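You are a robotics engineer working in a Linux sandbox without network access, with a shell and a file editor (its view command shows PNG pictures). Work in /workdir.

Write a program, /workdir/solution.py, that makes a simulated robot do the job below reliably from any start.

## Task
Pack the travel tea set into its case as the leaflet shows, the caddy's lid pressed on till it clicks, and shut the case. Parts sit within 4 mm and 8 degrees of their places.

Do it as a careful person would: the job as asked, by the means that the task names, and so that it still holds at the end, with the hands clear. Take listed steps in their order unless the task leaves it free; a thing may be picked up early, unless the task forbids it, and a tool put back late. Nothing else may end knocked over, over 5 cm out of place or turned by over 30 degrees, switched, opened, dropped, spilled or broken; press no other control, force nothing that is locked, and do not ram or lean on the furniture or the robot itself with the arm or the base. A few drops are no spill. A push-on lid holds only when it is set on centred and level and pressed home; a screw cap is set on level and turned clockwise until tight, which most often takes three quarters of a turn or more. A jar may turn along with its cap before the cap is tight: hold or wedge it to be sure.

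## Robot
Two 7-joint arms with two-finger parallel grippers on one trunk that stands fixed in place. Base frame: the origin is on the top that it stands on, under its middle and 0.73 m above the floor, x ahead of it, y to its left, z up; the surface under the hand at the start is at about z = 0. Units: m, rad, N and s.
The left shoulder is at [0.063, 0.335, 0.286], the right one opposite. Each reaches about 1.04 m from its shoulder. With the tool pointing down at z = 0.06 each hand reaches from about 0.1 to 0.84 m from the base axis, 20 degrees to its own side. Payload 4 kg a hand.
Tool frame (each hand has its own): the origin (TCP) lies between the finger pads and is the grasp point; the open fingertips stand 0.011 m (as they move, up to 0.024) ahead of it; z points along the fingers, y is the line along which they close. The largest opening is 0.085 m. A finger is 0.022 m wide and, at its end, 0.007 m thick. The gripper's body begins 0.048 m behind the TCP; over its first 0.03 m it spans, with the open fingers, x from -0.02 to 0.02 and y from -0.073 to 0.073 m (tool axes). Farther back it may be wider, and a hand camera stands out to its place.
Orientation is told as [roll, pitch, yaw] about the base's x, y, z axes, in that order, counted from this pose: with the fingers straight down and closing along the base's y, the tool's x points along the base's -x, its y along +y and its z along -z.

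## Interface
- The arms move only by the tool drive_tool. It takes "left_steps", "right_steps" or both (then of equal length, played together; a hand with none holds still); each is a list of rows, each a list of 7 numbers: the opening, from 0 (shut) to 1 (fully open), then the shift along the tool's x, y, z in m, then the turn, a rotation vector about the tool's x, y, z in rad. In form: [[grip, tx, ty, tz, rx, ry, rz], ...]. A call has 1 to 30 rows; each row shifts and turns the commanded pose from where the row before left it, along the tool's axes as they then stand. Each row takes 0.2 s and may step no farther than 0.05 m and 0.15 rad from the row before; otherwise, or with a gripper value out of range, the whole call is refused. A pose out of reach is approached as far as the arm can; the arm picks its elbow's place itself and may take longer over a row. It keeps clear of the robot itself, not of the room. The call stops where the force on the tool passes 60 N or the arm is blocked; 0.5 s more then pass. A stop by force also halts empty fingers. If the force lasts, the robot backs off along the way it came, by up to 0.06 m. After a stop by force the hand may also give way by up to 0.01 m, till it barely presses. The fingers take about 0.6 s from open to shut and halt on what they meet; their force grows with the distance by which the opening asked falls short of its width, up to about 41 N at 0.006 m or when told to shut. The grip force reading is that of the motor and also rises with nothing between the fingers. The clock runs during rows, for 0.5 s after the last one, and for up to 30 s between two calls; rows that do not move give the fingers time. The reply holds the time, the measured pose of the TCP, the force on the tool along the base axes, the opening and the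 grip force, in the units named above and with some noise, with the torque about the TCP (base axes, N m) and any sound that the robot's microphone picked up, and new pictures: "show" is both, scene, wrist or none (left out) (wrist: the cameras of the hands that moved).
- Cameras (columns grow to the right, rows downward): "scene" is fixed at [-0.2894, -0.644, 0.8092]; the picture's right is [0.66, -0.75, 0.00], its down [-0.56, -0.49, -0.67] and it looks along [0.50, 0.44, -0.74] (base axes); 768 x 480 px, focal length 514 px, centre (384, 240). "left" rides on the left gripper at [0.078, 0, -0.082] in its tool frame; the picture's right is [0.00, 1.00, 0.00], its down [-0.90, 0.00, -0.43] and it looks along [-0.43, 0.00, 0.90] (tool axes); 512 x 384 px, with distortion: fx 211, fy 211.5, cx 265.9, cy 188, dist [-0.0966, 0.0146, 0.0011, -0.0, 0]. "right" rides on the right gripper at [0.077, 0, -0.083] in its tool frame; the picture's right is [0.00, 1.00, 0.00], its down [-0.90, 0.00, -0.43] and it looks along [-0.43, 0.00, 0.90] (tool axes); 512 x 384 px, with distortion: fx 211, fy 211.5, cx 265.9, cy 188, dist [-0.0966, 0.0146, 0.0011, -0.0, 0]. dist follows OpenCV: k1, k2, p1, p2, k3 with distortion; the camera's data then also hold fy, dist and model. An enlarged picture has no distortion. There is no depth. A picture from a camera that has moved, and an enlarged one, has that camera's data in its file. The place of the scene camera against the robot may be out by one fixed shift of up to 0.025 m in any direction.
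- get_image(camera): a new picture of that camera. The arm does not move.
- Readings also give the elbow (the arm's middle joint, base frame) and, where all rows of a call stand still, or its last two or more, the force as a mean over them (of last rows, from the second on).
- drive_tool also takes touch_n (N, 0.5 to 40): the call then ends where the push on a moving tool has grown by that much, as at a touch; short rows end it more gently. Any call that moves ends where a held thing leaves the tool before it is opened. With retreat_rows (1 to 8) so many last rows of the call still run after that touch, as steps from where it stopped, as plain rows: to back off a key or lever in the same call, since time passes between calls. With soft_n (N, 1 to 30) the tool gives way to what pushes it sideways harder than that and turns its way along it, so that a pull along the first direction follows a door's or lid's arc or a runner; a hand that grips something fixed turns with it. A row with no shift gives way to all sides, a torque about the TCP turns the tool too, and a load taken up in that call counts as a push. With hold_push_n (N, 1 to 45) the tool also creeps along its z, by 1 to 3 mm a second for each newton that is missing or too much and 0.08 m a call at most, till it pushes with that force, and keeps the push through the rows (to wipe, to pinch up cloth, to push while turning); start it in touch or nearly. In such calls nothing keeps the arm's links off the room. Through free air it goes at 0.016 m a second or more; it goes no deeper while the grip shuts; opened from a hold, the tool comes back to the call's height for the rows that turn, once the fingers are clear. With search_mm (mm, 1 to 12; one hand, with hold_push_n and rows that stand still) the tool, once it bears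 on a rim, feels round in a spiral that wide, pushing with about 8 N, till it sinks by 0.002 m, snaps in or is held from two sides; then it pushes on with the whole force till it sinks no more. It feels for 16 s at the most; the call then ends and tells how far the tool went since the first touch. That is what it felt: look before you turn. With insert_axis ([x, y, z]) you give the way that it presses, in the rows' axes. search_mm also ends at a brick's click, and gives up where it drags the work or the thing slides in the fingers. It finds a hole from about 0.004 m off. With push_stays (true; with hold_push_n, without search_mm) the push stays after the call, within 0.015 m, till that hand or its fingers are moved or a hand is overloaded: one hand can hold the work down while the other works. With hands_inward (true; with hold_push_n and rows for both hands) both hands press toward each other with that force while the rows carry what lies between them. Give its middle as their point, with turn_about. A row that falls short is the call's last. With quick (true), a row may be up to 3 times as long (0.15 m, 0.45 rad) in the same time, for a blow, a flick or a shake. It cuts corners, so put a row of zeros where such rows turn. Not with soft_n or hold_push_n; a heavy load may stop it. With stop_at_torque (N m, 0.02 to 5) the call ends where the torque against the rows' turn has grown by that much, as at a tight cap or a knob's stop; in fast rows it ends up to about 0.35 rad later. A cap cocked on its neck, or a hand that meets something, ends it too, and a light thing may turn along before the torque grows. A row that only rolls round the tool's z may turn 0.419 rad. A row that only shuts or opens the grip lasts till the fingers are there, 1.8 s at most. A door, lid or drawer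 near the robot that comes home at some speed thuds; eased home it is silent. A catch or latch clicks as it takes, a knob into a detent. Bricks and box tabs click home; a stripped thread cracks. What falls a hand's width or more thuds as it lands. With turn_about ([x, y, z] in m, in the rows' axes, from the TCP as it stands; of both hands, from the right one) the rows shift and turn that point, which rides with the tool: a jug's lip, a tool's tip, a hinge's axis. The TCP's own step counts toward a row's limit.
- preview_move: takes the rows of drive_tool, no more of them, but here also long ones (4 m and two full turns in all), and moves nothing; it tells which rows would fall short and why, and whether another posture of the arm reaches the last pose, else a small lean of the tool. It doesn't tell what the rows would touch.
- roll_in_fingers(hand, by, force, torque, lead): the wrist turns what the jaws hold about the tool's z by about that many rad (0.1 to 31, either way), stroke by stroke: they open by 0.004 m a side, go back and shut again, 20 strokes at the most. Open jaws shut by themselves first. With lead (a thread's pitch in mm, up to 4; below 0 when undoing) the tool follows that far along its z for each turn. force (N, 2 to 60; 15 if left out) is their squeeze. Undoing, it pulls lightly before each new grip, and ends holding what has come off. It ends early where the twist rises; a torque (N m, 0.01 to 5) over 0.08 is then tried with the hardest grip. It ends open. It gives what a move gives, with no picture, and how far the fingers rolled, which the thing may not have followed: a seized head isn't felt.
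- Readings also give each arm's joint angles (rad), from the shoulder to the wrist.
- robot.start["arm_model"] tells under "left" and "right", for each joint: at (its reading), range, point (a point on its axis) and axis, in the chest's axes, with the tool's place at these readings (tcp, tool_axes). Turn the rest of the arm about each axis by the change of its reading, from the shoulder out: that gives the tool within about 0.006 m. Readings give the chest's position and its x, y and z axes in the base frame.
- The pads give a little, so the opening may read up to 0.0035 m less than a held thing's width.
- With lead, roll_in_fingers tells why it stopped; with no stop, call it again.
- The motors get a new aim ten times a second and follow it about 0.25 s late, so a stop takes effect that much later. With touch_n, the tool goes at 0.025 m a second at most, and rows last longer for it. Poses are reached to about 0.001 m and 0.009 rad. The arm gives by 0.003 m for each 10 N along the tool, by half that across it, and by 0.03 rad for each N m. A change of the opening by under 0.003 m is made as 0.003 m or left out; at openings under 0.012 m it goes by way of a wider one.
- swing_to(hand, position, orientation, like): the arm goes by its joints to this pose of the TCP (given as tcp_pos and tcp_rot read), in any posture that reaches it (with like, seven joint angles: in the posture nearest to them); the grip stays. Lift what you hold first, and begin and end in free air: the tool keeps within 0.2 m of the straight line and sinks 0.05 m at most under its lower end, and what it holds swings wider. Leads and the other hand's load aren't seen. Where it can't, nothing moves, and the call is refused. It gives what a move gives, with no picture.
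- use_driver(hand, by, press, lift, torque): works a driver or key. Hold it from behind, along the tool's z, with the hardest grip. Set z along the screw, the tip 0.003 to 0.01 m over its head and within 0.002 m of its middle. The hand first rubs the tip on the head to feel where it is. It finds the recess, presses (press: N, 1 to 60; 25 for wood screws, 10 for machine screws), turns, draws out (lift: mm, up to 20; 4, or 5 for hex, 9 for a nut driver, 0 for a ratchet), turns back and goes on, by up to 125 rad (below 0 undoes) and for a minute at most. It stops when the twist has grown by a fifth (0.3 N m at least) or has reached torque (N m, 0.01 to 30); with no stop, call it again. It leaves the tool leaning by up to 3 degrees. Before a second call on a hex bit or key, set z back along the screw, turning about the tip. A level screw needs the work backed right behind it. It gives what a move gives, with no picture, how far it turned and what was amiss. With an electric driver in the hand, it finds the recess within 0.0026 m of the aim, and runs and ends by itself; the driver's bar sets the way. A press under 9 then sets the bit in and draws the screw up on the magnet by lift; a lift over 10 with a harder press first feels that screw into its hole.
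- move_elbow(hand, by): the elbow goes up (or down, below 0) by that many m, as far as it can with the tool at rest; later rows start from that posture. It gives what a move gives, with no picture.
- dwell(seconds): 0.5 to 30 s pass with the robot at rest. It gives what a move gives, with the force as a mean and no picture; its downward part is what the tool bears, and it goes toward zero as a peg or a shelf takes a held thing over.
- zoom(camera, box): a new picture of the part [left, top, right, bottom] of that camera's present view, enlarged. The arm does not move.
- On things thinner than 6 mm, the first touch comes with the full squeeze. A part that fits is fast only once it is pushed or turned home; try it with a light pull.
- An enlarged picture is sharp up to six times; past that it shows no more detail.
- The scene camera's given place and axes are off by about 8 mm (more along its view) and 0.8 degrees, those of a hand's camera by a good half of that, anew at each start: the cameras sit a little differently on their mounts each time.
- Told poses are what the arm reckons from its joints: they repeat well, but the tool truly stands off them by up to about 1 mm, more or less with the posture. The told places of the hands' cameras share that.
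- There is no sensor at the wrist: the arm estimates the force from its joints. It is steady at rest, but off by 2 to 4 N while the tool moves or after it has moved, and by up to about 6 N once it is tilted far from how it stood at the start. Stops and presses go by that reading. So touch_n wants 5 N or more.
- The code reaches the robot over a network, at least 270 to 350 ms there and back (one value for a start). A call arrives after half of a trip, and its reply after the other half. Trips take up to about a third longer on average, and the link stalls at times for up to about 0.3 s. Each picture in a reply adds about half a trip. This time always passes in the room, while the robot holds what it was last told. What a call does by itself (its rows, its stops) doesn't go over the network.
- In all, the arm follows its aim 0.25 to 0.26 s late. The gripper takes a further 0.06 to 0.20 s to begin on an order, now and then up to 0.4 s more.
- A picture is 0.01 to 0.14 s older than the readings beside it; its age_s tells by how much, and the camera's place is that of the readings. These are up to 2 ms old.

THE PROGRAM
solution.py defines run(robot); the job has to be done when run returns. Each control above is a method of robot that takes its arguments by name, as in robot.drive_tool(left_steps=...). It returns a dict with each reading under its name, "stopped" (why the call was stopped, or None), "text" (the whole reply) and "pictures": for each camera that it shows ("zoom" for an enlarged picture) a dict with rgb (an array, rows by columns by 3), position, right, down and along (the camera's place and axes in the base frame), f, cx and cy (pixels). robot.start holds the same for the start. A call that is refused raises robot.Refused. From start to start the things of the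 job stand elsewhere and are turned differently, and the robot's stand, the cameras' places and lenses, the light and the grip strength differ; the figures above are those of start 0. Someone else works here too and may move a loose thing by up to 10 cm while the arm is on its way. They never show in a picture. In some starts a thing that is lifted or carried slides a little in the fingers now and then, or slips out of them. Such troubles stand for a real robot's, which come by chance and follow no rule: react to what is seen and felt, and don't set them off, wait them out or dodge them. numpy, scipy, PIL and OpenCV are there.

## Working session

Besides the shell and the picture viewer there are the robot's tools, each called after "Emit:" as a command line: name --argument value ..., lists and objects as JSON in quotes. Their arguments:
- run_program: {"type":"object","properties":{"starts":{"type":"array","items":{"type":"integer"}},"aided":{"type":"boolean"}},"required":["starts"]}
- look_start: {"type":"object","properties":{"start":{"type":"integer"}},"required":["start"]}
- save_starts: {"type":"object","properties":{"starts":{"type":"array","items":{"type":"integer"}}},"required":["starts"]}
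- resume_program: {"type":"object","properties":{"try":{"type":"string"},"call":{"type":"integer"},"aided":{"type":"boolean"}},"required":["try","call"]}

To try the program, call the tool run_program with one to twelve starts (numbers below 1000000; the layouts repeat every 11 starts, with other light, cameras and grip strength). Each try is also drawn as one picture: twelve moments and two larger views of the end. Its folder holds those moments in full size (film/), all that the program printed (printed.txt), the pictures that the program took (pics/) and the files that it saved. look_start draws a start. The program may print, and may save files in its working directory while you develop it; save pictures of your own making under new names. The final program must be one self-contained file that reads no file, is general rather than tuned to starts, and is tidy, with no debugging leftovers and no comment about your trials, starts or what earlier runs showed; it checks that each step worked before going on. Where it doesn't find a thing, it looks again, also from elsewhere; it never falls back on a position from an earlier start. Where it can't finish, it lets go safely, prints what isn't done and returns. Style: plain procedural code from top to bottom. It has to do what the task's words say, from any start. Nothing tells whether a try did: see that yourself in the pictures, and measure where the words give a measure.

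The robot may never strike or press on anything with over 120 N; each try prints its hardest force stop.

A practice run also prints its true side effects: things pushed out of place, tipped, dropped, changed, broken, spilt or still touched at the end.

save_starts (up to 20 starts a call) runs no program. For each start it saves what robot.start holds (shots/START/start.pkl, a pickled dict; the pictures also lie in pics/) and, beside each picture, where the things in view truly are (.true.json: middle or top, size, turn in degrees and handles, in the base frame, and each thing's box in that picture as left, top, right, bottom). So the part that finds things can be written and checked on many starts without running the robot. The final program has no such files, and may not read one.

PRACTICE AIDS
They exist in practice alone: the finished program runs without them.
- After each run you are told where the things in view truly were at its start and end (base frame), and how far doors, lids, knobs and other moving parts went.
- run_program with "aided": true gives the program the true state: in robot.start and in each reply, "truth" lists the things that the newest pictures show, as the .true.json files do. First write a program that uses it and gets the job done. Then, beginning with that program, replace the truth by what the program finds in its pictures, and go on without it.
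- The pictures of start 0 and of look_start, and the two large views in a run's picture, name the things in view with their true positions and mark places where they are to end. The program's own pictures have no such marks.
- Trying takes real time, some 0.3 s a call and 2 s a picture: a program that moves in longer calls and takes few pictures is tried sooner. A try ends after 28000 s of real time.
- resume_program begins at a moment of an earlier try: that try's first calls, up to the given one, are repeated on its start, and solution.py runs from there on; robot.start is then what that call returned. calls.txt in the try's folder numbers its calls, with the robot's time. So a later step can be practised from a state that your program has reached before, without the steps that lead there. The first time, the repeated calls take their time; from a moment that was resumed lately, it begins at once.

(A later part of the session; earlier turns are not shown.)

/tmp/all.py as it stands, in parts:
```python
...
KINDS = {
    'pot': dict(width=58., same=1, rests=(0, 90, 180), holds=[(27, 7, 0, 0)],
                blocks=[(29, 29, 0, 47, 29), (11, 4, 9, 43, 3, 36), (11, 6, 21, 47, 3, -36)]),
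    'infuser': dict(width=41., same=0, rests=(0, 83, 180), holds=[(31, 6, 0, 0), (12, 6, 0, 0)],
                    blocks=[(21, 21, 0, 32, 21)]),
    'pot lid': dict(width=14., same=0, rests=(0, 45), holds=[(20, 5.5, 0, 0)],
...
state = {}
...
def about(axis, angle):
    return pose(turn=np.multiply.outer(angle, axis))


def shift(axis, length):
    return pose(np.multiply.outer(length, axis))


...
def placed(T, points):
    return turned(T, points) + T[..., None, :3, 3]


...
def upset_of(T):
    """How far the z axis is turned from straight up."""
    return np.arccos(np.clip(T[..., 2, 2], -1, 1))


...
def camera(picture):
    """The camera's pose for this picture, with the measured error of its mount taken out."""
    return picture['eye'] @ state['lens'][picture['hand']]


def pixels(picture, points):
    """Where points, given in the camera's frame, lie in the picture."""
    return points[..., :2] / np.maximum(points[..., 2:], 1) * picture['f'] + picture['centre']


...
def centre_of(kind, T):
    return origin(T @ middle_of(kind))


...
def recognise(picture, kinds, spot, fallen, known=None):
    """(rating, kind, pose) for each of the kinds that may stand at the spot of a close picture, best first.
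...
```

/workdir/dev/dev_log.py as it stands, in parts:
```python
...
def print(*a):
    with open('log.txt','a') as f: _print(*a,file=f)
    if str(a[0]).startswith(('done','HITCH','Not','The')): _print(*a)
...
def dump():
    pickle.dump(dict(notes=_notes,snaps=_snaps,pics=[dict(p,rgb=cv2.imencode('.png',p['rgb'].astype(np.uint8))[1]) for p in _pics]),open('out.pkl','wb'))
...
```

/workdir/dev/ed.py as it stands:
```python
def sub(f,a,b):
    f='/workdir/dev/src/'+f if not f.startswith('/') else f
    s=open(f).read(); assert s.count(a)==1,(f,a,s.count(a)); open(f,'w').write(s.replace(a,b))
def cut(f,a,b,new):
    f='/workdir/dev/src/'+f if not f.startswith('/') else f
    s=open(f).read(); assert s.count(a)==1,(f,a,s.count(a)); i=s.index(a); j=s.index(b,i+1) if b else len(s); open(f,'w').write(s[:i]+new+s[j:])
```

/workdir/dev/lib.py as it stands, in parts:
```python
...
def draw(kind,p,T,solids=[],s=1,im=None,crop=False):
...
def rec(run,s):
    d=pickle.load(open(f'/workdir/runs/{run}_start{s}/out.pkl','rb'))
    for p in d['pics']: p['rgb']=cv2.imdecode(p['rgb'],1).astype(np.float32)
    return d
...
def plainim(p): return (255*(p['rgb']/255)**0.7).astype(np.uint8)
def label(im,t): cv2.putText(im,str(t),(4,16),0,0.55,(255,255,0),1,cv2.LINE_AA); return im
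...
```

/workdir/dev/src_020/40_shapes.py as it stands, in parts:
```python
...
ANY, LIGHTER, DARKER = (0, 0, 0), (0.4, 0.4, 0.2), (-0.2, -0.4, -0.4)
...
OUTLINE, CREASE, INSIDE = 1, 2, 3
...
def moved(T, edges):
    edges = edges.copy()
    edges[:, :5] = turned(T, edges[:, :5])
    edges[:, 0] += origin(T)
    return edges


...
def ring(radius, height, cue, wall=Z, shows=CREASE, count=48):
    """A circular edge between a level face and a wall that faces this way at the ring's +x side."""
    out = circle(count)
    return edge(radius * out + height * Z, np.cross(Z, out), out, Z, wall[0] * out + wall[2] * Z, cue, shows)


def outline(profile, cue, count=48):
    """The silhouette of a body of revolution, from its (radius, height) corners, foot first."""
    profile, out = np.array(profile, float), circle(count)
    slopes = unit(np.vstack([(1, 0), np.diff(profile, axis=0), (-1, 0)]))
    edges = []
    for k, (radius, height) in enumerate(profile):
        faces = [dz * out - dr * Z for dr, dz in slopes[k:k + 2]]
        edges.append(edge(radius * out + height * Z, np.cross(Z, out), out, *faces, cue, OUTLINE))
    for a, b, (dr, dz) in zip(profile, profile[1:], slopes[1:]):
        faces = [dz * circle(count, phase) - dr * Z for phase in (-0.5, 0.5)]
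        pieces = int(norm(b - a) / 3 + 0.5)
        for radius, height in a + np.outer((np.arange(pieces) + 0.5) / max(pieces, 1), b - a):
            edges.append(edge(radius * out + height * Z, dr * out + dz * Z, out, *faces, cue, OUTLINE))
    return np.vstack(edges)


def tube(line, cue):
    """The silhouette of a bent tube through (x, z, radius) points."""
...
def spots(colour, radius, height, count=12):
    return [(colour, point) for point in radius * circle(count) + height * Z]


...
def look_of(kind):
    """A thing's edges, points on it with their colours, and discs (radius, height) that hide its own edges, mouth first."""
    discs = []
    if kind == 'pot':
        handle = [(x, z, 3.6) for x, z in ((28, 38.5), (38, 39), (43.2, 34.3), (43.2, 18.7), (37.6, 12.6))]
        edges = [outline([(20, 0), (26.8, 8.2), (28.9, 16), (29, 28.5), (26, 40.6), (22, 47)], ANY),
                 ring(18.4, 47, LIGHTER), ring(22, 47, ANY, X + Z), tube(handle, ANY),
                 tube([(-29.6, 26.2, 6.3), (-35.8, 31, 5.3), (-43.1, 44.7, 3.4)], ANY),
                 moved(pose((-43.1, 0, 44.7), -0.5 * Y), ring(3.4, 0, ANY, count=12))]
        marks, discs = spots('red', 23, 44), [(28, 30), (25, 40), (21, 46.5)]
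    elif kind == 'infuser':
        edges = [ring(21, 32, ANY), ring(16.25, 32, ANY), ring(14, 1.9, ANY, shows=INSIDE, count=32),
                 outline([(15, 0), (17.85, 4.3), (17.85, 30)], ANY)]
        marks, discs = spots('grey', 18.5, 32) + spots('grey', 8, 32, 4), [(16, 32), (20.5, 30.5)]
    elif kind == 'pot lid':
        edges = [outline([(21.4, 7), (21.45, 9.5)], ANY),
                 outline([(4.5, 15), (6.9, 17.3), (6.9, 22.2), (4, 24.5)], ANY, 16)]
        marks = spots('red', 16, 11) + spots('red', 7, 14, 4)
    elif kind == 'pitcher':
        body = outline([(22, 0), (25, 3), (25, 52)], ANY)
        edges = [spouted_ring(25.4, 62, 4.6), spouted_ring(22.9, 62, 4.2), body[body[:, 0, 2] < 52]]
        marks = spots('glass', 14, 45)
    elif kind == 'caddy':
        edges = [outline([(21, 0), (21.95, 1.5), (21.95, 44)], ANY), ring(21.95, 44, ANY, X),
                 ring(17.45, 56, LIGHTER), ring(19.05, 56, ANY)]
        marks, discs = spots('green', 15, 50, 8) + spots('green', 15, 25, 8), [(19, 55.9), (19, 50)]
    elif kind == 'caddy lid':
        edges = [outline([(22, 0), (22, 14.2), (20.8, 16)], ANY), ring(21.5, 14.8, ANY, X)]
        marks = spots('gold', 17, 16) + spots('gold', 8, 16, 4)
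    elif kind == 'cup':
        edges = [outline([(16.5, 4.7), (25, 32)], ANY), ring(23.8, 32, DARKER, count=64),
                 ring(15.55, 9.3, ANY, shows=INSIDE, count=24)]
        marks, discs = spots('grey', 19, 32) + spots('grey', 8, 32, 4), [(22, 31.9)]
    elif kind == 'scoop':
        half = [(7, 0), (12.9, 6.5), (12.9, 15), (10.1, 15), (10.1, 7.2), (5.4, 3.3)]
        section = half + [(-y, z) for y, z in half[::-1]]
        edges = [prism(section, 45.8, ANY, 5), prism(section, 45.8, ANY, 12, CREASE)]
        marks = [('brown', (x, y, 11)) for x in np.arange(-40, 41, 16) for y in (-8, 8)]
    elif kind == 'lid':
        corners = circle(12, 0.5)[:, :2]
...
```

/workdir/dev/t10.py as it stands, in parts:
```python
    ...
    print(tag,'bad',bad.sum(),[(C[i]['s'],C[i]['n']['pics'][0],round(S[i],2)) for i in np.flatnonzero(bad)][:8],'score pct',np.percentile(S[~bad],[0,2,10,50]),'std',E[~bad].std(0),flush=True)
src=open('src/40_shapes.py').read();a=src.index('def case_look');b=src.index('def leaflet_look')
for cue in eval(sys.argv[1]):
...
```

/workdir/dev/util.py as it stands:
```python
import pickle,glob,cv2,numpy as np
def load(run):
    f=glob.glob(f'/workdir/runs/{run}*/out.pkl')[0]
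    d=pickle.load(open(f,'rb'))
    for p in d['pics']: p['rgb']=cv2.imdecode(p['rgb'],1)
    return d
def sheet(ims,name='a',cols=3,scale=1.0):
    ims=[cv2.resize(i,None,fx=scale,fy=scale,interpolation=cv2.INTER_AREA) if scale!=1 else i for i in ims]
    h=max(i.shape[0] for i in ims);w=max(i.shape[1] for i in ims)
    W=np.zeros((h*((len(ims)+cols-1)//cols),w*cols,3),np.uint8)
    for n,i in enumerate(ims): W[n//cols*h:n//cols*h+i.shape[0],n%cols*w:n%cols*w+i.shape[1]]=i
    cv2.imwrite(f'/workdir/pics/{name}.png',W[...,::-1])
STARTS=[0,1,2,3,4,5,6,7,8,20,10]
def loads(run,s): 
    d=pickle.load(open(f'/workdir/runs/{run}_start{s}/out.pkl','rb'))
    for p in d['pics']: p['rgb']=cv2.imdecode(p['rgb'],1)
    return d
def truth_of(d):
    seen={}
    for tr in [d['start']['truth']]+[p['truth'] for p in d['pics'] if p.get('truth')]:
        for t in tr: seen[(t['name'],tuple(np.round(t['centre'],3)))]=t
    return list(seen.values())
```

Emit:
run_program --starts '[22,23,24,25,26,27,28,29]' --aided true

```text
start 22: the program ran to its end; ended at 655 s after 371 calls; force stops 0; side effects: none; picture: runs/022_start22/film.png
truly, at the start (base frame, m): travel tea case middle [0.215, -0.223, 0.015], turned -89.0 degrees; little clay pot middle [0.243, -0.021, 0.026], turned -72.0 degrees; infuser basket middle [0.236, 0.199, 0.024], turned 61.0 degrees; clay pot lid middle [0.224, 0.098, 0.02], turned 51.0 degrees; glass tea pitcher middle [0.317, -0.427, 0.039], turned -33.0 degrees; small tea caddy middle [0.351, -0.539, 0.036], turned 72.0 degrees; small clay cup middle [0.126, 0.178, 0.024], turned 92.0 degrees; small clay cup middle [0.136, 0.087, 0.024], turned 168.0 degrees; small clay cup middle [0.157, -0.458, 0.024], turned -19.0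 degrees; small clay cup middle [0.228, -0.43, 0.024], turned -90.0 degrees; bamboo tea scoop middle [0.104, -0.551, 0.013], turned 69.0 degrees; caddy lid middle [0.231, -0.585, 0.016], turned -130.0 degrees; travel tea case lid middle [0.351, -0.222, 0.093], turned to 108.0 degrees (shut 0.0, open 108.0); tea set leaflet middle [0.487, 0.171, 0.133], turned -90.0 degrees; first tea set board middle [0.233, 0.11, 0.004], turned -90.0 degrees; second tea set board middle [0.233, -0.5, 0.004], turned -90.0 degrees
truly, at the end (base frame, m): travel tea case middle [0.215, -0.223, 0.015], turned -89.0 degrees; little clay pot middle [0.236, -0.014, 0.027], turned -67.0 degrees; infuser basket middle [0.296, 0.159, 0.024], turned -132.0 degrees; clay pot lid middle [0.22, 0.134, 0.02], turned -22.0 degrees; glass tea pitcher middle [0.313, -0.482, 0.039], turned -32.0 degrees; small tea caddy middle [0.243, -0.31, 0.047], turned -49.0 degrees; small clay cup middle [0.174, -0.272, 0.039], turned 87.0 degrees; small clay cup middle [0.236, -0.213, 0.042], turned -50.0 degrees; small clay cup middle [0.229, -0.428, 0.024], turned -1.0 degrees; small clay cup middle [0.174, -0.322, 0.04], turned -166.0 degrees; bamboo tea scoop middle [-0.007, -0.63, 0.008], turned 179.0 degrees; caddy lid middle [0.225, -0.555, 0.016], turned 105.0 degrees; second tea set board middle [0.233, -0.5, 0.004], turned -90.0 degrees
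truly, parts that move: travel tea case lid turns from 0 (shut) to 108 (open) degrees: 108 at the start, 108 to 108 on the way, 108 at the end
HITCH RuntimeError('a part slipped out of the fingers')
HITCH-FALL pot lid (array([-358.,    7.,   20.]), 0)
HITCH RuntimeError('the pitcher is not where it was')
HITCH-FALL infuser (array([-382.,   83.,   24.]), 0)
HITCH-FALL caddy (array([87., 26., 47.]), 92)
HITCH-FALL caddy lid (array([332.,   6.,  16.]), 0)
HITCH-FALL cup (array([ 48., -42.,  39.]), 14)
HITCH-FALL cup (array([-10.,  20.,  42.]), 0)
HITCH-FALL cup (array([ 98., -43.,  40.]), 69)
HITCH-FALL cup (array([205.,  11.,  24.]), 0)
HITCH-FALL scoop (array([ 405., -226.,    8.]), 0)
done 0 None False t 654.2 calls 371 pics 120

start 23: the program ran to its end; ended at 653 s after 368 calls; force stops 0; side effects: none; picture: runs/022_start23/film.png
truly, at the start (base frame, m): travel tea case middle [0.236, -0.112, 0.015], turned 177.0 degrees; little clay pot middle [0.378, 0.175, 0.032], turned -54.0 degrees; infuser basket middle [0.388, 0.349, 0.024], turned 136.0 degrees; clay pot lid middle [0.285, 0.128, 0.012], turned -72.0 degrees; glass tea pitcher middle [0.363, -0.29, 0.039], turned -90.0 degrees; small tea caddy middle [0.181, -0.351, 0.036], turned 154.0 degrees; small clay cup middle [0.219, 0.354, 0.024], turned -155.0 degrees; small clay cup middle [0.177, 0.114, 0.016], turned -15.0 degrees; bamboo tea scoop middle [0.231, -0.442, 0.016], turned -9.0 degrees; caddy lid middle [0.364, -0.419, 0.016], turned -89.0 degrees; tea set leaflet middle [0.557, 0.262, 0.133], turned -87.0 degrees; travel tea case lid middle [0.23, -0.248, 0.093], turned to 108.0 degrees (shut 0.0, open 108.0); second tea set board middle [0.283, -0.35,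 0.004], turned -90.0 degrees; first tea set board middle [0.283, 0.26, 0.004], turned -90.0 degrees
truly, at the end (base frame, m): travel tea case middle [0.236, -0.112, 0.015], turned 177.0 degrees; little clay pot middle [0.305, -0.141, 0.032], turned 176.0 degrees; infuser basket middle [0.336, 0.088, 0.019], turned -140.0 degrees; clay pot lid middle [0.255, 0.084, 0.012], turned -46.0 degrees; glass tea pitcher middle [0.21, -0.113, 0.057], turned 144.0 degrees; small tea caddy middle [0.247, -0.16, 0.054], turned 123.0 degrees; small clay cup middle [0.251, -0.07, 0.024], turned -36.0 degrees; small clay cup middle [0.328, -0.073, 0.024], turned -61.0 degrees; small clay cup middle [0.223, -0.348, 0.024], turned -44.0 degrees; small clay cup middle [0.276, -0.105, 0.042], turned -38.0 degrees; bamboo tea scoop middle [0.281, -0.391, 0.016], turned -49.0 degrees; caddy lid middle [0.328, -0.188, 0.041], turned 145.0 degrees; second tea set board middle [0.283, -0.35, 0.004], turned -90.0 degrees; travel tea case lid middle [0.23, -0.248, 0.093], turned to 108.0 degrees (shut 0.0, open 108.0)
truly, parts that move: travel tea case lid turns from 0 (shut) to 108 (open) degrees: 108 at the start, 108 to 108 on the way, 108 at the end
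HITCH-FALL infuser (array([ -91., -203.,   18.]), 83)
HITCH-FALL pot lid (array([ -10., -195.,   11.]), 0)
HITCH-FALL pitcher (array([27.,  3., 57.]), 0)
HITCH-FALL caddy (array([-12.,  49.,  54.]), 0)
HITCH-FALL caddy lid (array([-95.,  73.,  40.]), 159)
HITCH-FALL cup (array([-39.,  -7.,  41.]), 1)
HITCH-FALL cup (array([  4., 238.,  24.]), 0)
HITCH-FALL scoop (array([-56., 278.,  16.]), 0)
done 3 None False t 652.3 calls 368 pics 122

start 24: the program ran to its end; ended at 558 s after 314 calls; force stops 0; side effects: none; picture: runs/022_start24/film.png
truly, at the start (base frame, m): travel tea case middle [0.309, -0.123, 0.015], turned -163.0 degrees; little clay pot middle [0.381, 0.195, 0.032], turned -18.0 degrees; infuser basket middle [0.407, 0.301, 0.024], turned -147.0 degrees; clay pot lid middle [0.276, 0.191, 0.02], turned -59.0 degrees; glass tea pitcher middle [0.413, -0.34, 0.039], turned -90.0 degrees; small tea caddy middle [0.4, -0.418, 0.036], turned 175.0 degrees; small clay cup middle [0.291, 0.305, 0.024], turned -124.0 degrees; small clay cup middle [0.233, 0.087, 0.02], turned -19.0 degrees; small clay cup middle [0.245, -0.33, 0.024], turned -90.0 degrees; bamboo tea scoop middle [0.201, -0.425, 0.013], turned -110.0 degrees; caddy lid middle [0.327, -0.492, 0.016], turned 51.0 degrees; travel tea case lid middle [0.349, -0.253, 0.093], turned to 108.0 degrees (shut 0.0, open 108.0); tea set leaflet middle [0.613, 0.278, 0.133], turned -87.0 degrees; first tea set board middle [0.337, 0.211, 0.004], turned -88.0 degrees; second tea set board middle [0.333, -0.4, 0.004], turned -90.0 degrees
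truly, at the end (base frame, m): travel tea case middle [0.309, -0.123, 0.015], turned -163.0 degrees; little clay pot middle [0.425, 0.038, 0.024], turned -103.0 degrees; infuser basket middle [0.363, 0.237, 0.024], turned 2.0 degrees; clay pot lid middle [0.297, -0.155, 0.021], turned -16.0 degrees; glass tea pitcher middle [0.328, -0.393, 0.039], turned -89.0 degrees; small tea caddy middle [0.227, -0.178, 0.036], turned -125.0 degrees; small clay cup middle [0.311, -0.08, 0.024], turned -122.0 degrees; small clay cup middle [0.301, 0.021, 0.016], turned -75.0 degrees; bamboo tea scoop middle [0.201, -0.425, 0.013], turned -110.0 degrees; caddy lid middle [0.255, -0.123, 0.034], turned 87.0 degrees; second tea set board middle [0.333, -0.4, 0.004], turned -90.0 degrees; travel tea case lid middle [0.349, -0.253, 0.093], turned to 108.0 degrees (shut 0.0, open 108.0)
truly, parts that move: travel tea case lid turns from 0 (shut) to 108 (open) degrees: 108 at the start, 108 to 108 on the way, 108 at the end
HITCH RuntimeError('the pitcher could not be gripped')
HITCH-FALL pot (array([-159., -120.,   24.]), 180)
HITCH-FALL infuser (array([-158., -329.,   24.]), 180)
HITCH-FALL pot lid (array([26., 23., 21.]), 136)
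HITCH-FALL caddy lid (array([ 51., -16.,  34.]), 0)
HITCH-FALL cup (array([ -35., -140.,   16.]), 0)
HITCH-FALL cup (array([-72.,  30.,  24.]), 0)
HITCH-FALL cup (array([-87., -37.,  40.]), 75)
HITCH RuntimeError('the scoop is not where it was')
done 2 None False t 557.5 calls 314 pics 106

start 25: the program ran to its end; ended at 639 s after 361 calls; force stops 0; side effects: none; picture: runs/022_start25/film.png
truly, at the start (base frame, m): travel tea case middle [0.263, -0.236, 0.015], turned -88.0 degrees; little clay pot middle [0.169, 0.093, 0.032], turned -175.0 degrees; infuser basket middle [0.363, 0.227, 0.02], turned -169.0 degrees; clay pot lid middle [0.281, -0.037, 0.012], turned 166.0 degrees; small tea caddy middle [0.394, -0.531, 0.036], turned -101.0 degrees; small clay cup middle [0.375, -0.037, 0.016], turned -157.0 degrees; small clay cup middle [0.28, -0.469, 0.024], turned -56.0 degrees; bamboo tea scoop middle [0.287, -0.614, 0.014], turned 96.0 degrees; caddy lid middle [0.155, -0.578, 0.014], turned 126.0 degrees; tea set leaflet middle [0.551, 0.041, 0.133], turned -87.0 degrees; travel tea case lid middle [0.398, -0.232, 0.093], turned to 108.0 degrees (shut 0.0, open 108.0); second tea set board middle [0.283, -0.5, 0.004], turned -90.0 degrees; first tea set board middle [0.283, 0.11, 0.004], turned -90.0 degrees
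truly, at the end (base frame, m): travel tea case middle [0.263, -0.236, 0.015], turned -88.0 degrees; little clay pot middle [0.287, -0.164, 0.032], turned -89.0 degrees; infuser basket middle [0.287, -0.164, 0.041], turned 155.0 degrees; clay pot lid middle [0.287, -0.165, 0.062], turned 180.0 degrees; glass tea pitcher middle [0.218, -0.29, 0.056], turned -134.0 degrees; small tea caddy middle [0.294, -0.329, 0.036], turned -86.0 degrees; small clay cup middle [0.217, -0.147, 0.024], turned 70.0 degrees; small clay cup middle [0.167, -0.048, 0.016], turned -101.0 degrees; small clay cup middle [0.301, -0.524, 0.024], turned 12.0 degrees; small clay cup middle [0.242, -0.476, 0.024], turned -144.0 degrees; bamboo tea scoop middle [0.235, -0.405, 0.016], turned 166.0 degrees; caddy lid middle [0.257, -0.236, 0.034], turned -48.0 degrees; second tea set board middle [0.283, -0.5, 0.004], turned -90.0 degrees; travel tea case lid middle [0.398, -0.232, 0.093], turned to 108.0 degrees (shut 0.0, open 108.0)
truly, parts that move: travel tea case lid turns from 0 (shut) to 108 (open) degrees: 108 at the start, 108 to 108 on the way, 108 at the end
HITCH-FALL pitcher (array([ 54., -46.,  56.]), 15)
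HITCH-FALL caddy lid (array([ 1., -5., 34.]), 0)
HITCH-FALL cup (array([-90., -41.,  24.]), 0)
HITCH-FALL cup (array([-190.,  -90.,   16.]), 0)
HITCH-FALL cup (array([240., -27.,  24.]), 180)
HITCH-FALL cup (array([290.,  30.,  23.]), 0)
HITCH-FALL scoop (array([169., -32.,  16.]), 0)
done 4 None False t 638.6 calls 361 pics 111

start 26: the program ran to its end; ended at 593 s after 344 calls; force stops 0; side effects: none; picture: runs/022_start26/film.png
truly, at the start (base frame, m): travel tea case middle [0.291, -0.235, 0.015], turned -87.0 degrees; little clay pot middle [0.423, 0.125, 0.032], turned -104.0 degrees; infuser basket middle [0.46, 0.217, 0.024], turned -3.0 degrees; clay pot lid middle [0.248, 0.014, 0.02], turned -148.0 degrees; glass tea pitcher middle [0.428, -0.417, 0.039], turned 162.0 degrees; small tea caddy middle [0.397, -0.619, 0.033], turned 103.0 degrees; small clay cup middle [0.246, 0.142, 0.024], turned 144.0 degrees; small clay cup middle [0.341, -0.036, 0.016], turned -83.0 degrees; small clay cup middle [0.245, -0.43, 0.024], turned -90.0 degrees; small clay cup middle [0.314, -0.449, 0.024], turned 176.0 degrees; bamboo tea scoop middle [0.214, -0.596, 0.016], turned -71.0 degrees; caddy lid middle [0.289, -0.574, 0.016], turned 92.0 degrees; travel tea case lid middle [0.426, -0.228, 0.093], turned to 108.0 degrees (shut 0.0, open 108.0); tea set leaflet middle [0.605, 0.176, 0.133], turned -87.0 degrees; second tea set board middle [0.333, -0.5, 0.004], turned -90.0 degrees; first tea set board middle [0.352, 0.114, 0.004], turned -88.0 degrees
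truly, at the end (base frame, m): travel tea case middle [0.291, -0.235, 0.015], turned -87.0 degrees; little clay pot middle [0.315, -0.163, 0.032], turned -89.0 degrees; infuser basket middle [0.255, -0.27, 0.042], turned 101.0 degrees; clay pot lid middle [0.282, -0.126, 0.038], turned 148.0 degrees; glass tea pitcher middle [0.33, -0.254, 0.046], turned 117.0 degrees; small tea caddy middle [0.22, -0.316, 0.058], turned 177.0 degrees; small clay cup middle [0.249, -0.222, 0.024], turned 134.0 degrees; small clay cup middle [0.244, -0.148, 0.025], turned -125.0 degrees; small clay cup middle [0.345, -0.2, 0.047], turned 89.0 degrees; small clay cup middle [0.322, -0.327, 0.024], turned -64.0 degrees; bamboo tea scoop middle [0.241, -0.611, 0.015], turned -134.0 degrees; caddy lid middle [0.258, -0.352, 0.037], turned 13.0 degrees; second tea set board middle [0.333, -0.5, 0.004], turned -90.0 degrees; travel tea case lid middle [0.427, -0.229, 0.093], turned to 108.0 degrees (shut 0.0, open 108.0)
truly, parts that move: travel tea case lid turns from 0 (shut) to 108 (open) degrees: 108 at the start, 108 to 108 on the way, 108 at the end
HITCH-FALL pot lid (array([-104.,  -16.,   38.]), 0)
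HITCH-FALL infuser (array([ 33., -38.,  42.]), 0)
HITCH-FALL pitcher (array([20., 37., 46.]), 60)
HITCH-FALL caddy (array([ 76., -74.,  58.]), 0)
HITCH-FALL caddy lid (array([114., -39.,  37.]), 171)
HITCH-FALL cup (array([92., 26., 24.]), 0)
HITCH-FALL cup (array([-34.,  56.,  47.]), 55)
HITCH-FALL scoop (array([372., -68.,  15.]), 11)
done 3 None False t 592.3 calls 344 pics 111

start 27: the program ran to its end; ended at 650 s after 343 calls; force stops 0; side effects: none; picture: runs/022_start27/film.png
truly, at the start (base frame, m): travel tea case middle [0.253, -0.17, 0.015], turned -179.0 degrees; little clay pot middle [0.214, 0.024, 0.032], turned -71.0 degrees; infuser basket middle [0.332, 0.197, 0.024], turned 136.0 degrees; clay pot lid middle [0.316, -0.037, 0.012], turned -36.0 degrees; glass tea pitcher middle [0.313, -0.44, 0.039], turned -90.0 degrees; small tea caddy middle [0.365, -0.53, 0.033], turned 167.0 degrees; small clay cup middle [0.158, 0.157, 0.024], turned 93.0 degrees; small clay cup middle [0.111, -0.017, 0.016], turned 124.0 degrees; small clay cup middle [0.145, -0.43, 0.024], turned -90.0 degrees; small clay cup middle [0.228, -0.43, 0.024], turned -90.0 degrees; bamboo tea scoop middle [0.213, -0.518, 0.016], turned 15.0 degrees; caddy lid middle [0.286, -0.604, 0.016], turned 34.0 degrees; tea set leaflet middle [0.491, 0.097, 0.133], turned -92.0 degrees; travel tea case lid middle [0.256, -0.305, 0.093], turned to 108.0 degrees (shut 0.0, open 108.0); second tea set board middle [0.233, -0.5, 0.004], turned -90.0 degrees
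truly, at the end (base frame, m): travel tea case middle [0.253, -0.17, 0.015], turned -179.0 degrees; little clay pot middle [0.228, -0.2, 0.041], turned -32.0 degrees; infuser basket middle [0.327, -0.189, 0.027], turned 136.0 degrees; clay pot lid middle [0.342, -0.126, 0.02], turned 161.0 degrees; glass tea pitcher middle [0.313, -0.44, 0.039], turned -90.0 degrees; small tea caddy middle [0.159, -0.201, 0.036], turned 18.0 degrees; small clay cup middle [0.161, 0.106, 0.024], turned 127.0 degrees; small clay cup middle [0.16, -0.134, 0.04], turned -168.0 degrees; small clay cup middle [0.191, -0.28, 0.045], turned -9.0 degrees; bamboo tea scoop middle [0.289, -0.111, 0.034], turned -178.0 degrees; caddy lid middle [0.222, -0.136, 0.034], turned -172.0 degrees; tea set leaflet middle [0.491, 0.097, 0.133], turned -92.0 degrees; first tea set board middle [0.233, 0.11, 0.004], turned -90.0 degrees; travel tea case lid middle [0.256, -0.305, 0.093], turned to 108.0 degrees (shut 0.0, open 108.0)
truly, parts that move: travel tea case lid turns from 0 (shut) to 108 (open) degrees: 108 at the start, 108 to 108 on the way, 108 at the end
HITCH-FALL infuser (array([-39.,  34.,  42.]), 0)
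HITCH RuntimeError('the pitcher is not where it was')
HITCH-FALL pot (array([26., 30., 41.]), 39)
HITCH-FALL pot lid (array([-89., -41.,  20.]), 0)
HITCH-FALL caddy lid (array([ 30., -35.,  34.]), 0)
HITCH-FALL cup (array([  86., -277.,   25.]), 0)
HITCH-FALL cup (array([ 93., -37.,  40.]), 18)
HITCH-FALL cup (array([ 42., 179.,  16.]), 0)
HITCH-FALL cup (array([ 65., 110.,  45.]), 91)
HITCH-FALL scoop (array([-37., -57.,  34.]), 0)
done 1 None False t 649.6 calls 343 pics 112

start 28: the program ran to its end; ended at 613 s after 342 calls; force stops 0; side effects: none; picture: runs/022_start28/film.png
truly, at the start (base frame, m): travel tea case middle [0.277, -0.19, 0.015], turned 172.0 degrees; little clay pot middle [0.271, 0.181, 0.032], turned 91.0 degrees; infuser basket middle [0.415, 0.262, 0.02], turned 175.0 degrees; clay pot lid middle [0.281, 0.011, 0.012], turned 114.0 degrees; glass tea pitcher middle [0.363, -0.39, 0.039], turned -90.0 degrees; small tea caddy middle [0.281, -0.465, 0.036], turned 94.0 degrees; small clay cup middle [0.333, 0.277, 0.021], turned -85.0 degrees; small clay cup middle [0.198, 0.086, 0.024], turned 4.0 degrees; small clay cup middle [0.278, -0.38, 0.024], turned -90.0 degrees; caddy lid middle [0.278, -0.536, 0.016], turned 59.0 degrees; tea set leaflet middle [0.545, 0.182, 0.133], turned -90.0 degrees; travel tea case lid middle [0.259, -0.324, 0.093], turned to 108.0 degrees (shut 0.0, open 108.0); second tea set board middle [0.283, -0.45, 0.004], turned -90.0 degrees; first tea set board middle [0.283, 0.16, 0.004], turned -90.0 degrees
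truly, at the end (base frame, m): travel tea case middle [0.277, -0.19, 0.015], turned 172.0 degrees; little clay pot middle [0.344, -0.225, 0.032], turned 172.0 degrees; infuser basket middle [0.387, 0.116, 0.024], turned -56.0 degrees; clay pot lid middle [0.337, -0.027, 0.012], turned 41.0 degrees; glass tea pitcher middle [0.192, -0.212, 0.05], turned -49.0 degrees; small tea caddy middle [0.286, -0.145, 0.046], turned -53.0 degrees; small clay cup middle [0.326, 0.155, 0.024], turned 39.0 degrees; small clay cup middle [0.373, -0.16, 0.024], turned -34.0 degrees; small clay cup middle [0.374, -0.098, 0.016], turned 73.0 degrees; bamboo tea scoop middle [0.312, -0.181, 0.049], turned 52.0 degrees; caddy lid middle [0.269, -0.193, 0.034], turned 126.0 degrees; travel tea case lid middle [0.259, -0.324, 0.093], turned to 108.0 degrees (shut 0.0, open 108.0); second tea set board middle [0.283, -0.45, 0.004], turned -90.0 degrees; tea set leaflet middle [0.545, 0.182, 0.133], turned -90.0 degrees; first tea set board middle [0.283, 0.16, 0.004], turned -90.0 degrees
truly, parts that move: travel tea case lid turns from 0 (shut) to 108 (open) degrees: 108 at the start, 108 to 108 on the way, 108 at the end
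HITCH-FALL pot lid (array([ -36., -170.,   12.]), 0)
HITCH-FALL infuser (array([ -66., -318.,   23.]), 0)
HITCH-FALL pitcher (array([82., 33., 50.]), 56)
HITCH-FALL caddy (array([ -2., -46.,  45.]), 58)
HITCH-FALL caddy lid (array([ 9.,  4., 34.]), 0)
HITCH-FALL cup (array([  -0., -349.,   23.]), 0)
HITCH RuntimeError('the cup could not be gripped')
HITCH-FALL cup (array([ -82., -104.,   15.]), 0)
HITCH-FALL scoop (array([-32., -14.,  48.]), 61)
done 2 None False t 612.4 calls 342 pics 114

start 29: the program ran to its end; ended at 666 s after 366 calls; force stops 0; side effects: none; picture: runs/022_start29/film.png
truly, at the start (base frame, m): travel tea case middle [0.32, -0.122, 0.015], turned -168.0 degrees; little clay pot middle [0.409, 0.14, 0.032], turned 90.0 degrees; infuser basket middle [0.449, 0.31, 0.024], turned -171.0 degrees; clay pot lid middle [0.328, 0.22, 0.02], turned -90.0 degrees; glass tea pitcher middle [0.418, -0.358, 0.039], turned -23.0 degrees; small tea caddy middle [0.343, -0.422, 0.036], turned 79.0 degrees; small clay cup middle [0.372, 0.324, 0.021], turned 28.0 degrees; small clay cup middle [0.235, 0.199, 0.024], turned -164.0 degrees; small clay cup middle [0.245, -0.33, 0.024], turned -90.0 degrees; small clay cup middle [0.33, -0.349, 0.024], turned -100.0 degrees; bamboo tea scoop middle [0.271, -0.496, 0.016], turned 88.0 degrees; caddy lid middle [0.34, -0.503, 0.016], turned 66.0 degrees; travel tea case lid middle [0.349, -0.255, 0.093], turned to 108.0 degrees (shut 0.0, open 108.0); tea set leaflet middle [0.616, 0.193, 0.133], turned -87.0 degrees; first tea set board middle [0.333, 0.21, 0.004], turned -90.0 degrees; second tea set board middle [0.333, -0.4, 0.004], turned -90.0 degrees
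truly, at the end (base frame, m): travel tea case middle [0.32, -0.122, 0.015], turned -168.0 degrees; little clay pot middle [0.395, -0.133, 0.032], turned -168.0 degrees; infuser basket middle [0.345, -0.085, 0.045], turned -16.0 degrees; clay pot lid middle [0.268, -0.033, 0.013], turned 30.0 degrees; glass tea pitcher middle [0.301, -0.156, 0.039], turned -169.0 degrees; small tea caddy middle [0.235, -0.17, 0.036], turned 155.0 degrees; small clay cup middle [0.267, -0.112, 0.042], turned 108.0 degrees; small clay cup middle [0.283, 0.051, 0.016], turned 177.0 degrees; small clay cup middle [0.308, -0.321, 0.024], turned -95.0 degrees; small clay cup middle [0.17, -0.16, 0.016], turned 21.0 degrees; bamboo tea scoop middle [0.286, -0.357, 0.016], turned 157.0 degrees; caddy lid middle [0.515, -0.33, 0.008], turned 129.0 degrees; second tea set board middle [0.333, -0.4, 0.004], turned -90.0 degrees; travel tea case lid middle [0.349, -0.255, 0.093], turned to 108.0 degrees (shut 0.0, open 108.0)
truly, parts that move: travel tea case lid turns from 0 (shut) to 108 (open) degrees: 108 at the start, 107.8 to 108 on the way, 108 at the end
HITCH-FALL infuser (array([-31., -30.,  45.]), 83)
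HITCH-FALL pot lid (array([ 33., -97.,  13.]), 136)
HITCH-FALL caddy lid (array([-146.,  245.,    7.]), 0)
HITCH-FALL cup (array([   1., -176.,   17.]), 0)
HITCH-FALL cup (array([155.,   6.,  16.]), 0)
HITCH-FALL cup (array([ 51., -20.,  42.]), 0)
HITCH-FALL cup (array([ 54., 194.,  23.]), 180)
HITCH-FALL scoop (array([ 83., 223.,  15.]), 0)
done 3 None False t 665.8 calls 366 pics 111
```

```bash
cd /workdir/dev
for s in 22 24 27 28; do grep -B3 "HITCH Runtime" ../runs/022_start$s/log.txt | cut -c1-120; done; cat > t16.py <<'E'
from lib import *
ims=[]
for s in (22,24,27,28):
    d=rec('022',s)
    for n in d['notes']:
        if n['what'] in('again','measure') and n['score']<0.55:
            state.update(pickle.loads(n['state']));p=d['pics'][n['pics'][0]]
            ims.append(label(draw(n['kind'],p,n['T'],[],1),f"{s}/{p['id']} {n['what']} {n['kind']} {n['score']:.2f} u{np.degrees(upset_of(n['T'])):.0f}"))
sheet(ims,'a',3)
E
python t16.py
```

```text
SWUNG TO (np.float64(0.20937824701481186), np.float64(0.0031352261630768407)) [ 0.39 -0.04 -0.06  2.31  0.06  0.96  0.47
   again pot #122 pic [54] [-2.8  0.8  1.8] [0.5 0.5 0.1] score 0.83 shown 1.00
   measure pot #125 pic [55] [-0.6 -0.3  0. ] [-0.2  0.1  0.1] score 0.90 shown 1.00
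HITCH RuntimeError('a part slipped out of the fingers')
--
HITCH-FALL pot lid (array([-358.,    7.,   20.]), 0)
FETCH pitcher left 3.8 8 8
   again pitcher #162 pic [63] [-7.2 -4.7  2.6] [-2.   7.2 -1.4] score 0.07 shown 1.00
HITCH RuntimeError('the pitcher is not where it was')
FETCH pitcher right 3.6 0 0
   again pitcher #95 pic [44] [-0.3 -0.5  0. ] [-0. -0.  0.] score 0.95 shown 1.00
   measure pitcher #98 pic [45] [ 0.1 -1.5  1.1] [-3.1  0.2 -0.1] score 0.17 shown 1.00
HITCH RuntimeError('the pitcher could not be gripped')
--
   measure cup #293 pic [99] [-0.  -0.2  0.1] [-0.  0. -0.] score 0.82 shown 1.00
HITCH-FALL cup (array([-87., -37.,  40.]), 75)
   again scoop #314 pic [105] [-1.8 -0.  -2.3] [-5.9 -9.  -0.2] score 0.38 shown 1.00
HITCH RuntimeError('the scoop is not where it was')
   again pitcher #124 pic [54] [-11.2 -18.1  75.1] [  97.8 -148.8    0.5] score 0.46 shown 1.00
FETCH pitcher left 18.9 46 136
   again pitcher #127 pic [55] [-6.1  0.9  2.1] [ 3.   1.2 -0.3] score 0.19 shown 1.00
HITCH RuntimeError('the pitcher is not where it was')
HITCH-FALL cup (array([  -0., -349.,   23.]), 0)
   again cup #292 pic [98] [-0.7  0.4  0.7] [-0.1 -0.  -0. ] score 0.84 shown 1.00
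   measure cup #295 pic [99] [ 1.9 -0.4 -1.4] [ 0.2 -3.2 -0. ] score 0.22 shown 1.00
HITCH RuntimeError('the cup could not be gripped')
```

View /workdir/pics/a.png

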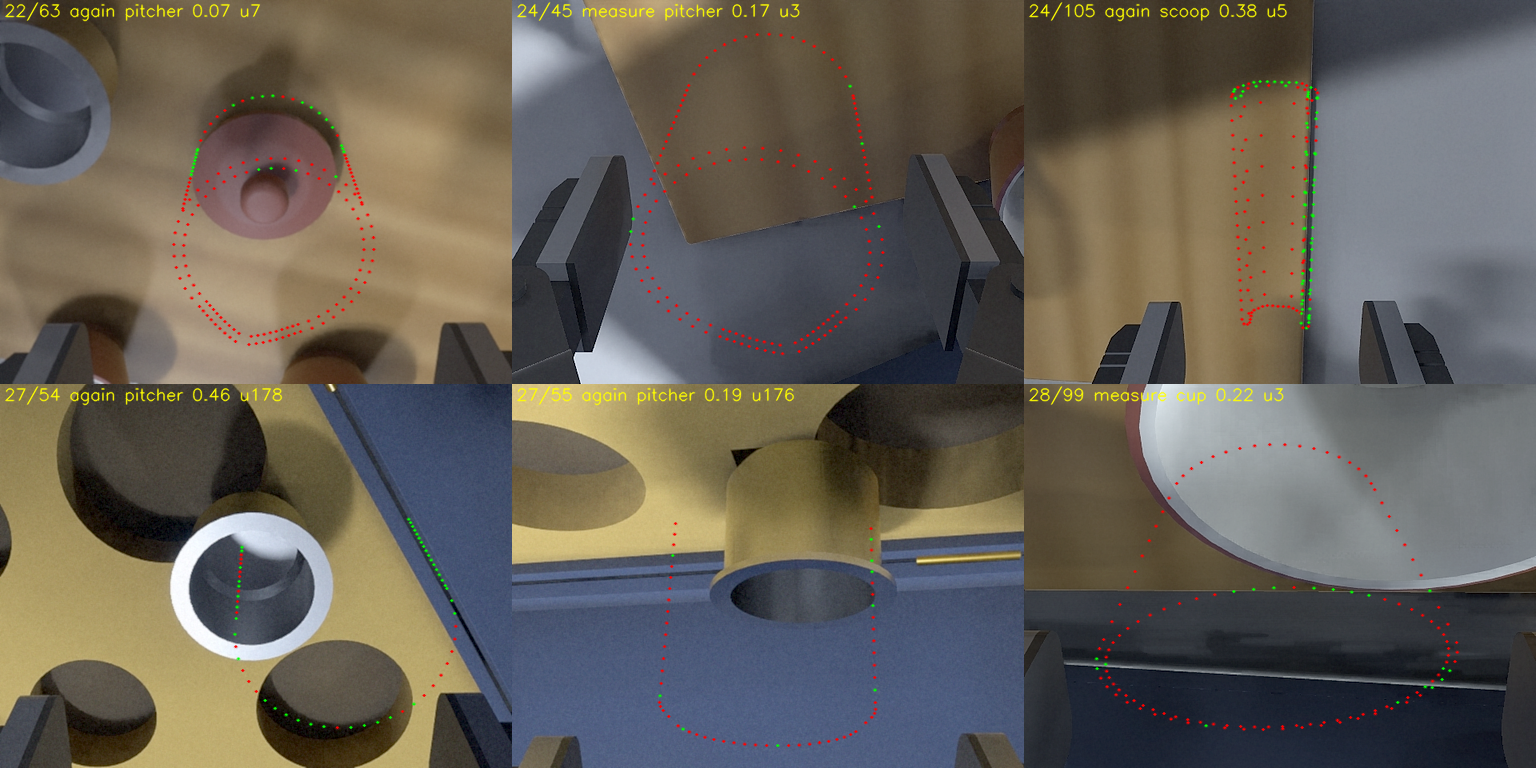

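```bash
cd /workdir/dev; python - <<'E'
from ed import *
sub('40_shapes.py','''def outline(profile''','''def underside(radius, height, count=48):
    """A circular edge of a face that is turned down."""
    return moved(about(X, np.pi), ring(radius, -height, ANY, count=count))


def outline(profile''')
sub('40_shapes.py',"ring(18.4, 47, LIGHTER), ring(22, 47, ANY, X + Z), tube(handle, ANY),","ring(18.4, 47, LIGHTER), ring(22, 47, ANY, X + Z), underside(20, 0), tube(handle, ANY),")
sub('40_shapes.py',"marks, discs = spots('red', 23, 44), [(28, 30), (25, 40), (21, 46.5)]","marks, discs = spots('red', 23, 44), [(28, 30), (25, 40), (21, 46.5), (28, 16)]")
sub('40_shapes.py',"(17.85, 30)], ANY)]","(17.85, 30)], ANY), underside(21, 30.4), underside(15, 0, 32)]")
sub('40_shapes.py',"[(16, 32), (20.5, 30.5)]","[(16, 32), (20.5, 30.5), (17.5, 4.5), (17.5, 17)]")
cut('40_shapes.py',"        edges = [outline([(21.4, 7), (21.45, 9.5)], ANY),","    elif kind == 'pitcher':",'''        edges = [outline([(21.4, 7), (21.45, 9.5)], ANY), outline([(14.5, 0), (15.6, 1.2), (15.6, 6.5)], ANY, 32),
                 outline([(4.5, 15), (6.9, 17.3), (6.9, 22.2), (4, 24.5)], ANY, 16),
                 underside(14.5, 0, 32), underside(15.6, 6.9, 32)]
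        marks, discs = spots('red', 16, 11) + spots('red', 7, 14, 4), [(21, 8), (15.2, 1.3)]
''')
sub('40_shapes.py',"body[body[:, 0, 2] < 52]]","body[body[:, 0, 2] < 52], underside(22, 0)]")
sub('40_shapes.py',"ring(19.05, 56, ANY)]","ring(19.05, 56, ANY), underside(21, 0)]")
sub('40_shapes.py',"ring(21.5, 14.8, ANY, X)]","ring(21.5, 14.8, ANY, X),\n                 underside(22, 0), underside(19.7, 0)]")
sub('40_shapes.py',"shows=INSIDE, count=24)]","shows=INSIDE, count=24), underside(15, 0, 32)]")
E
cat > tf.py <<'E'
from lib import *
import lib
def falls():
    for s in range(22,30):
        d=rec('022',s)
        for n in d['notes']:
            if n['what']=='fall' and n['truth']:
                state.update(pickle.loads(n['state']))
                yield s,n,[(t,d['pics'][i]) for t,i in zip(n['tags'],n['pics'])],np.array(n['truth']['centre'])*1e3,n['truth'].get('tilt',0)
def unjunk():
    # the placeholders are too fat: shrink them
    for p in state['parts']:
        if p.get('junk') and p['kind']=='pitcher': p.update(kind='infuser',pose=p['pose']@shift(Z,15))
if __name__=='__main__':
    half=int(sys.argv[1]);out=[]
    for i,(s,n,pics,c,tilt) in enumerate(falls()):
        if i%2!=half: continue
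        k=n['kind'];unjunk()
        for tag,p in pics:
            if tag=='tile': continue
            t0=time.time();r=recognise(p,list(KINDS) if tag=='close' else [k],c+[3,-4,0],True)
            if not r: out.append(dict(s=s,id=p['id'],tag=tag,kind=k,tilt=tilt,ok=False,txt='none',T=None));continue
            rating,kk,T=r[0];e=norm(centre_of(kk,T)-c);u=np.degrees(upset_of(T))
            ok=kk==k and e<(9 if tag=='close' else 5) and abs(u-tilt)<10 and rating>(0.55 if tag=='close' else 0.45)
            out.append(dict(s=s,id=p['id'],tag=tag,kind=k,kk=kk,tilt=tilt,ok=ok,T=T,txt=f'{kk} {rating:.2f} e{e:.0f} u{u:.0f}',c=c,t=time.time()-t0))
    pickle.dump(out,open(f'/tmp/tf{half}.pkl','wb'))
E
cat > tf2.py <<'E'
from tf import *
R=sum([pickle.load(open(f'/tmp/tf{h}.pkl','rb')) for h in (0,1)],[]);bad={(r['s'],r['id']):r for r in R if not r['ok']}
print(len(R),'bad',len(bad),'close',sum(r['tag']=='close' for r in bad.values()),'time',np.mean([r.get('t',0) for r in R]))
ims=[];mode=sys.argv[1] if len(sys.argv)>1 else 'bad';skip=int(sys.argv[2]) if len(sys.argv)>2 else 0
if mode=='flip': bad={(r['s'],r['id']):r for r in R if r['ok'] and r['tilt']>100 and r['tag']=='again'}
for s,n,pics,c,tilt in falls():
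    for tag,p in pics:
        r=bad.get((s,p['id']))
        if r:
            im=draw(r['kk'],p,r['T'],[],1) if r['T'] is not None else plainim(p)
            u=pixels(p,placed(inv(camera(p)),c[None]))[0];rad=50*p['f']/placed(inv(camera(p)),c[None])[0,2]
            im=cv2.warpAffine(im,np.array([[130/rad,0,130-u[0]*130/rad],[0,130/rad,130-u[1]*130/rad]]),(260,260),flags=cv2.INTER_AREA)
            cv2.putText(im,f"{s}/{p['id']} {tag[0]} {r['kind']} {tilt}",(3,14),0,0.48,(255,255,0),1,cv2.LINE_AA);cv2.putText(im,r['txt'],(3,254),0,0.48,(0,255,255),1,cv2.LINE_AA);ims.append(im)
sheet(ims[skip:skip+30],'a',6)
E
cat > tf.sh <<'E'
cd /workdir/dev; export OMP_NUM_THREADS=1 OPENBLAS_NUM_THREADS=1; python tf.py 0 & python tf.py 1; wait; python tf2.py $@
E
time bash tf.sh
```

```text
189 bad 54 close 34 time 1.2846370323625191
real	2m11.117s
user	4m10.371s
sys	0m1.763s
```

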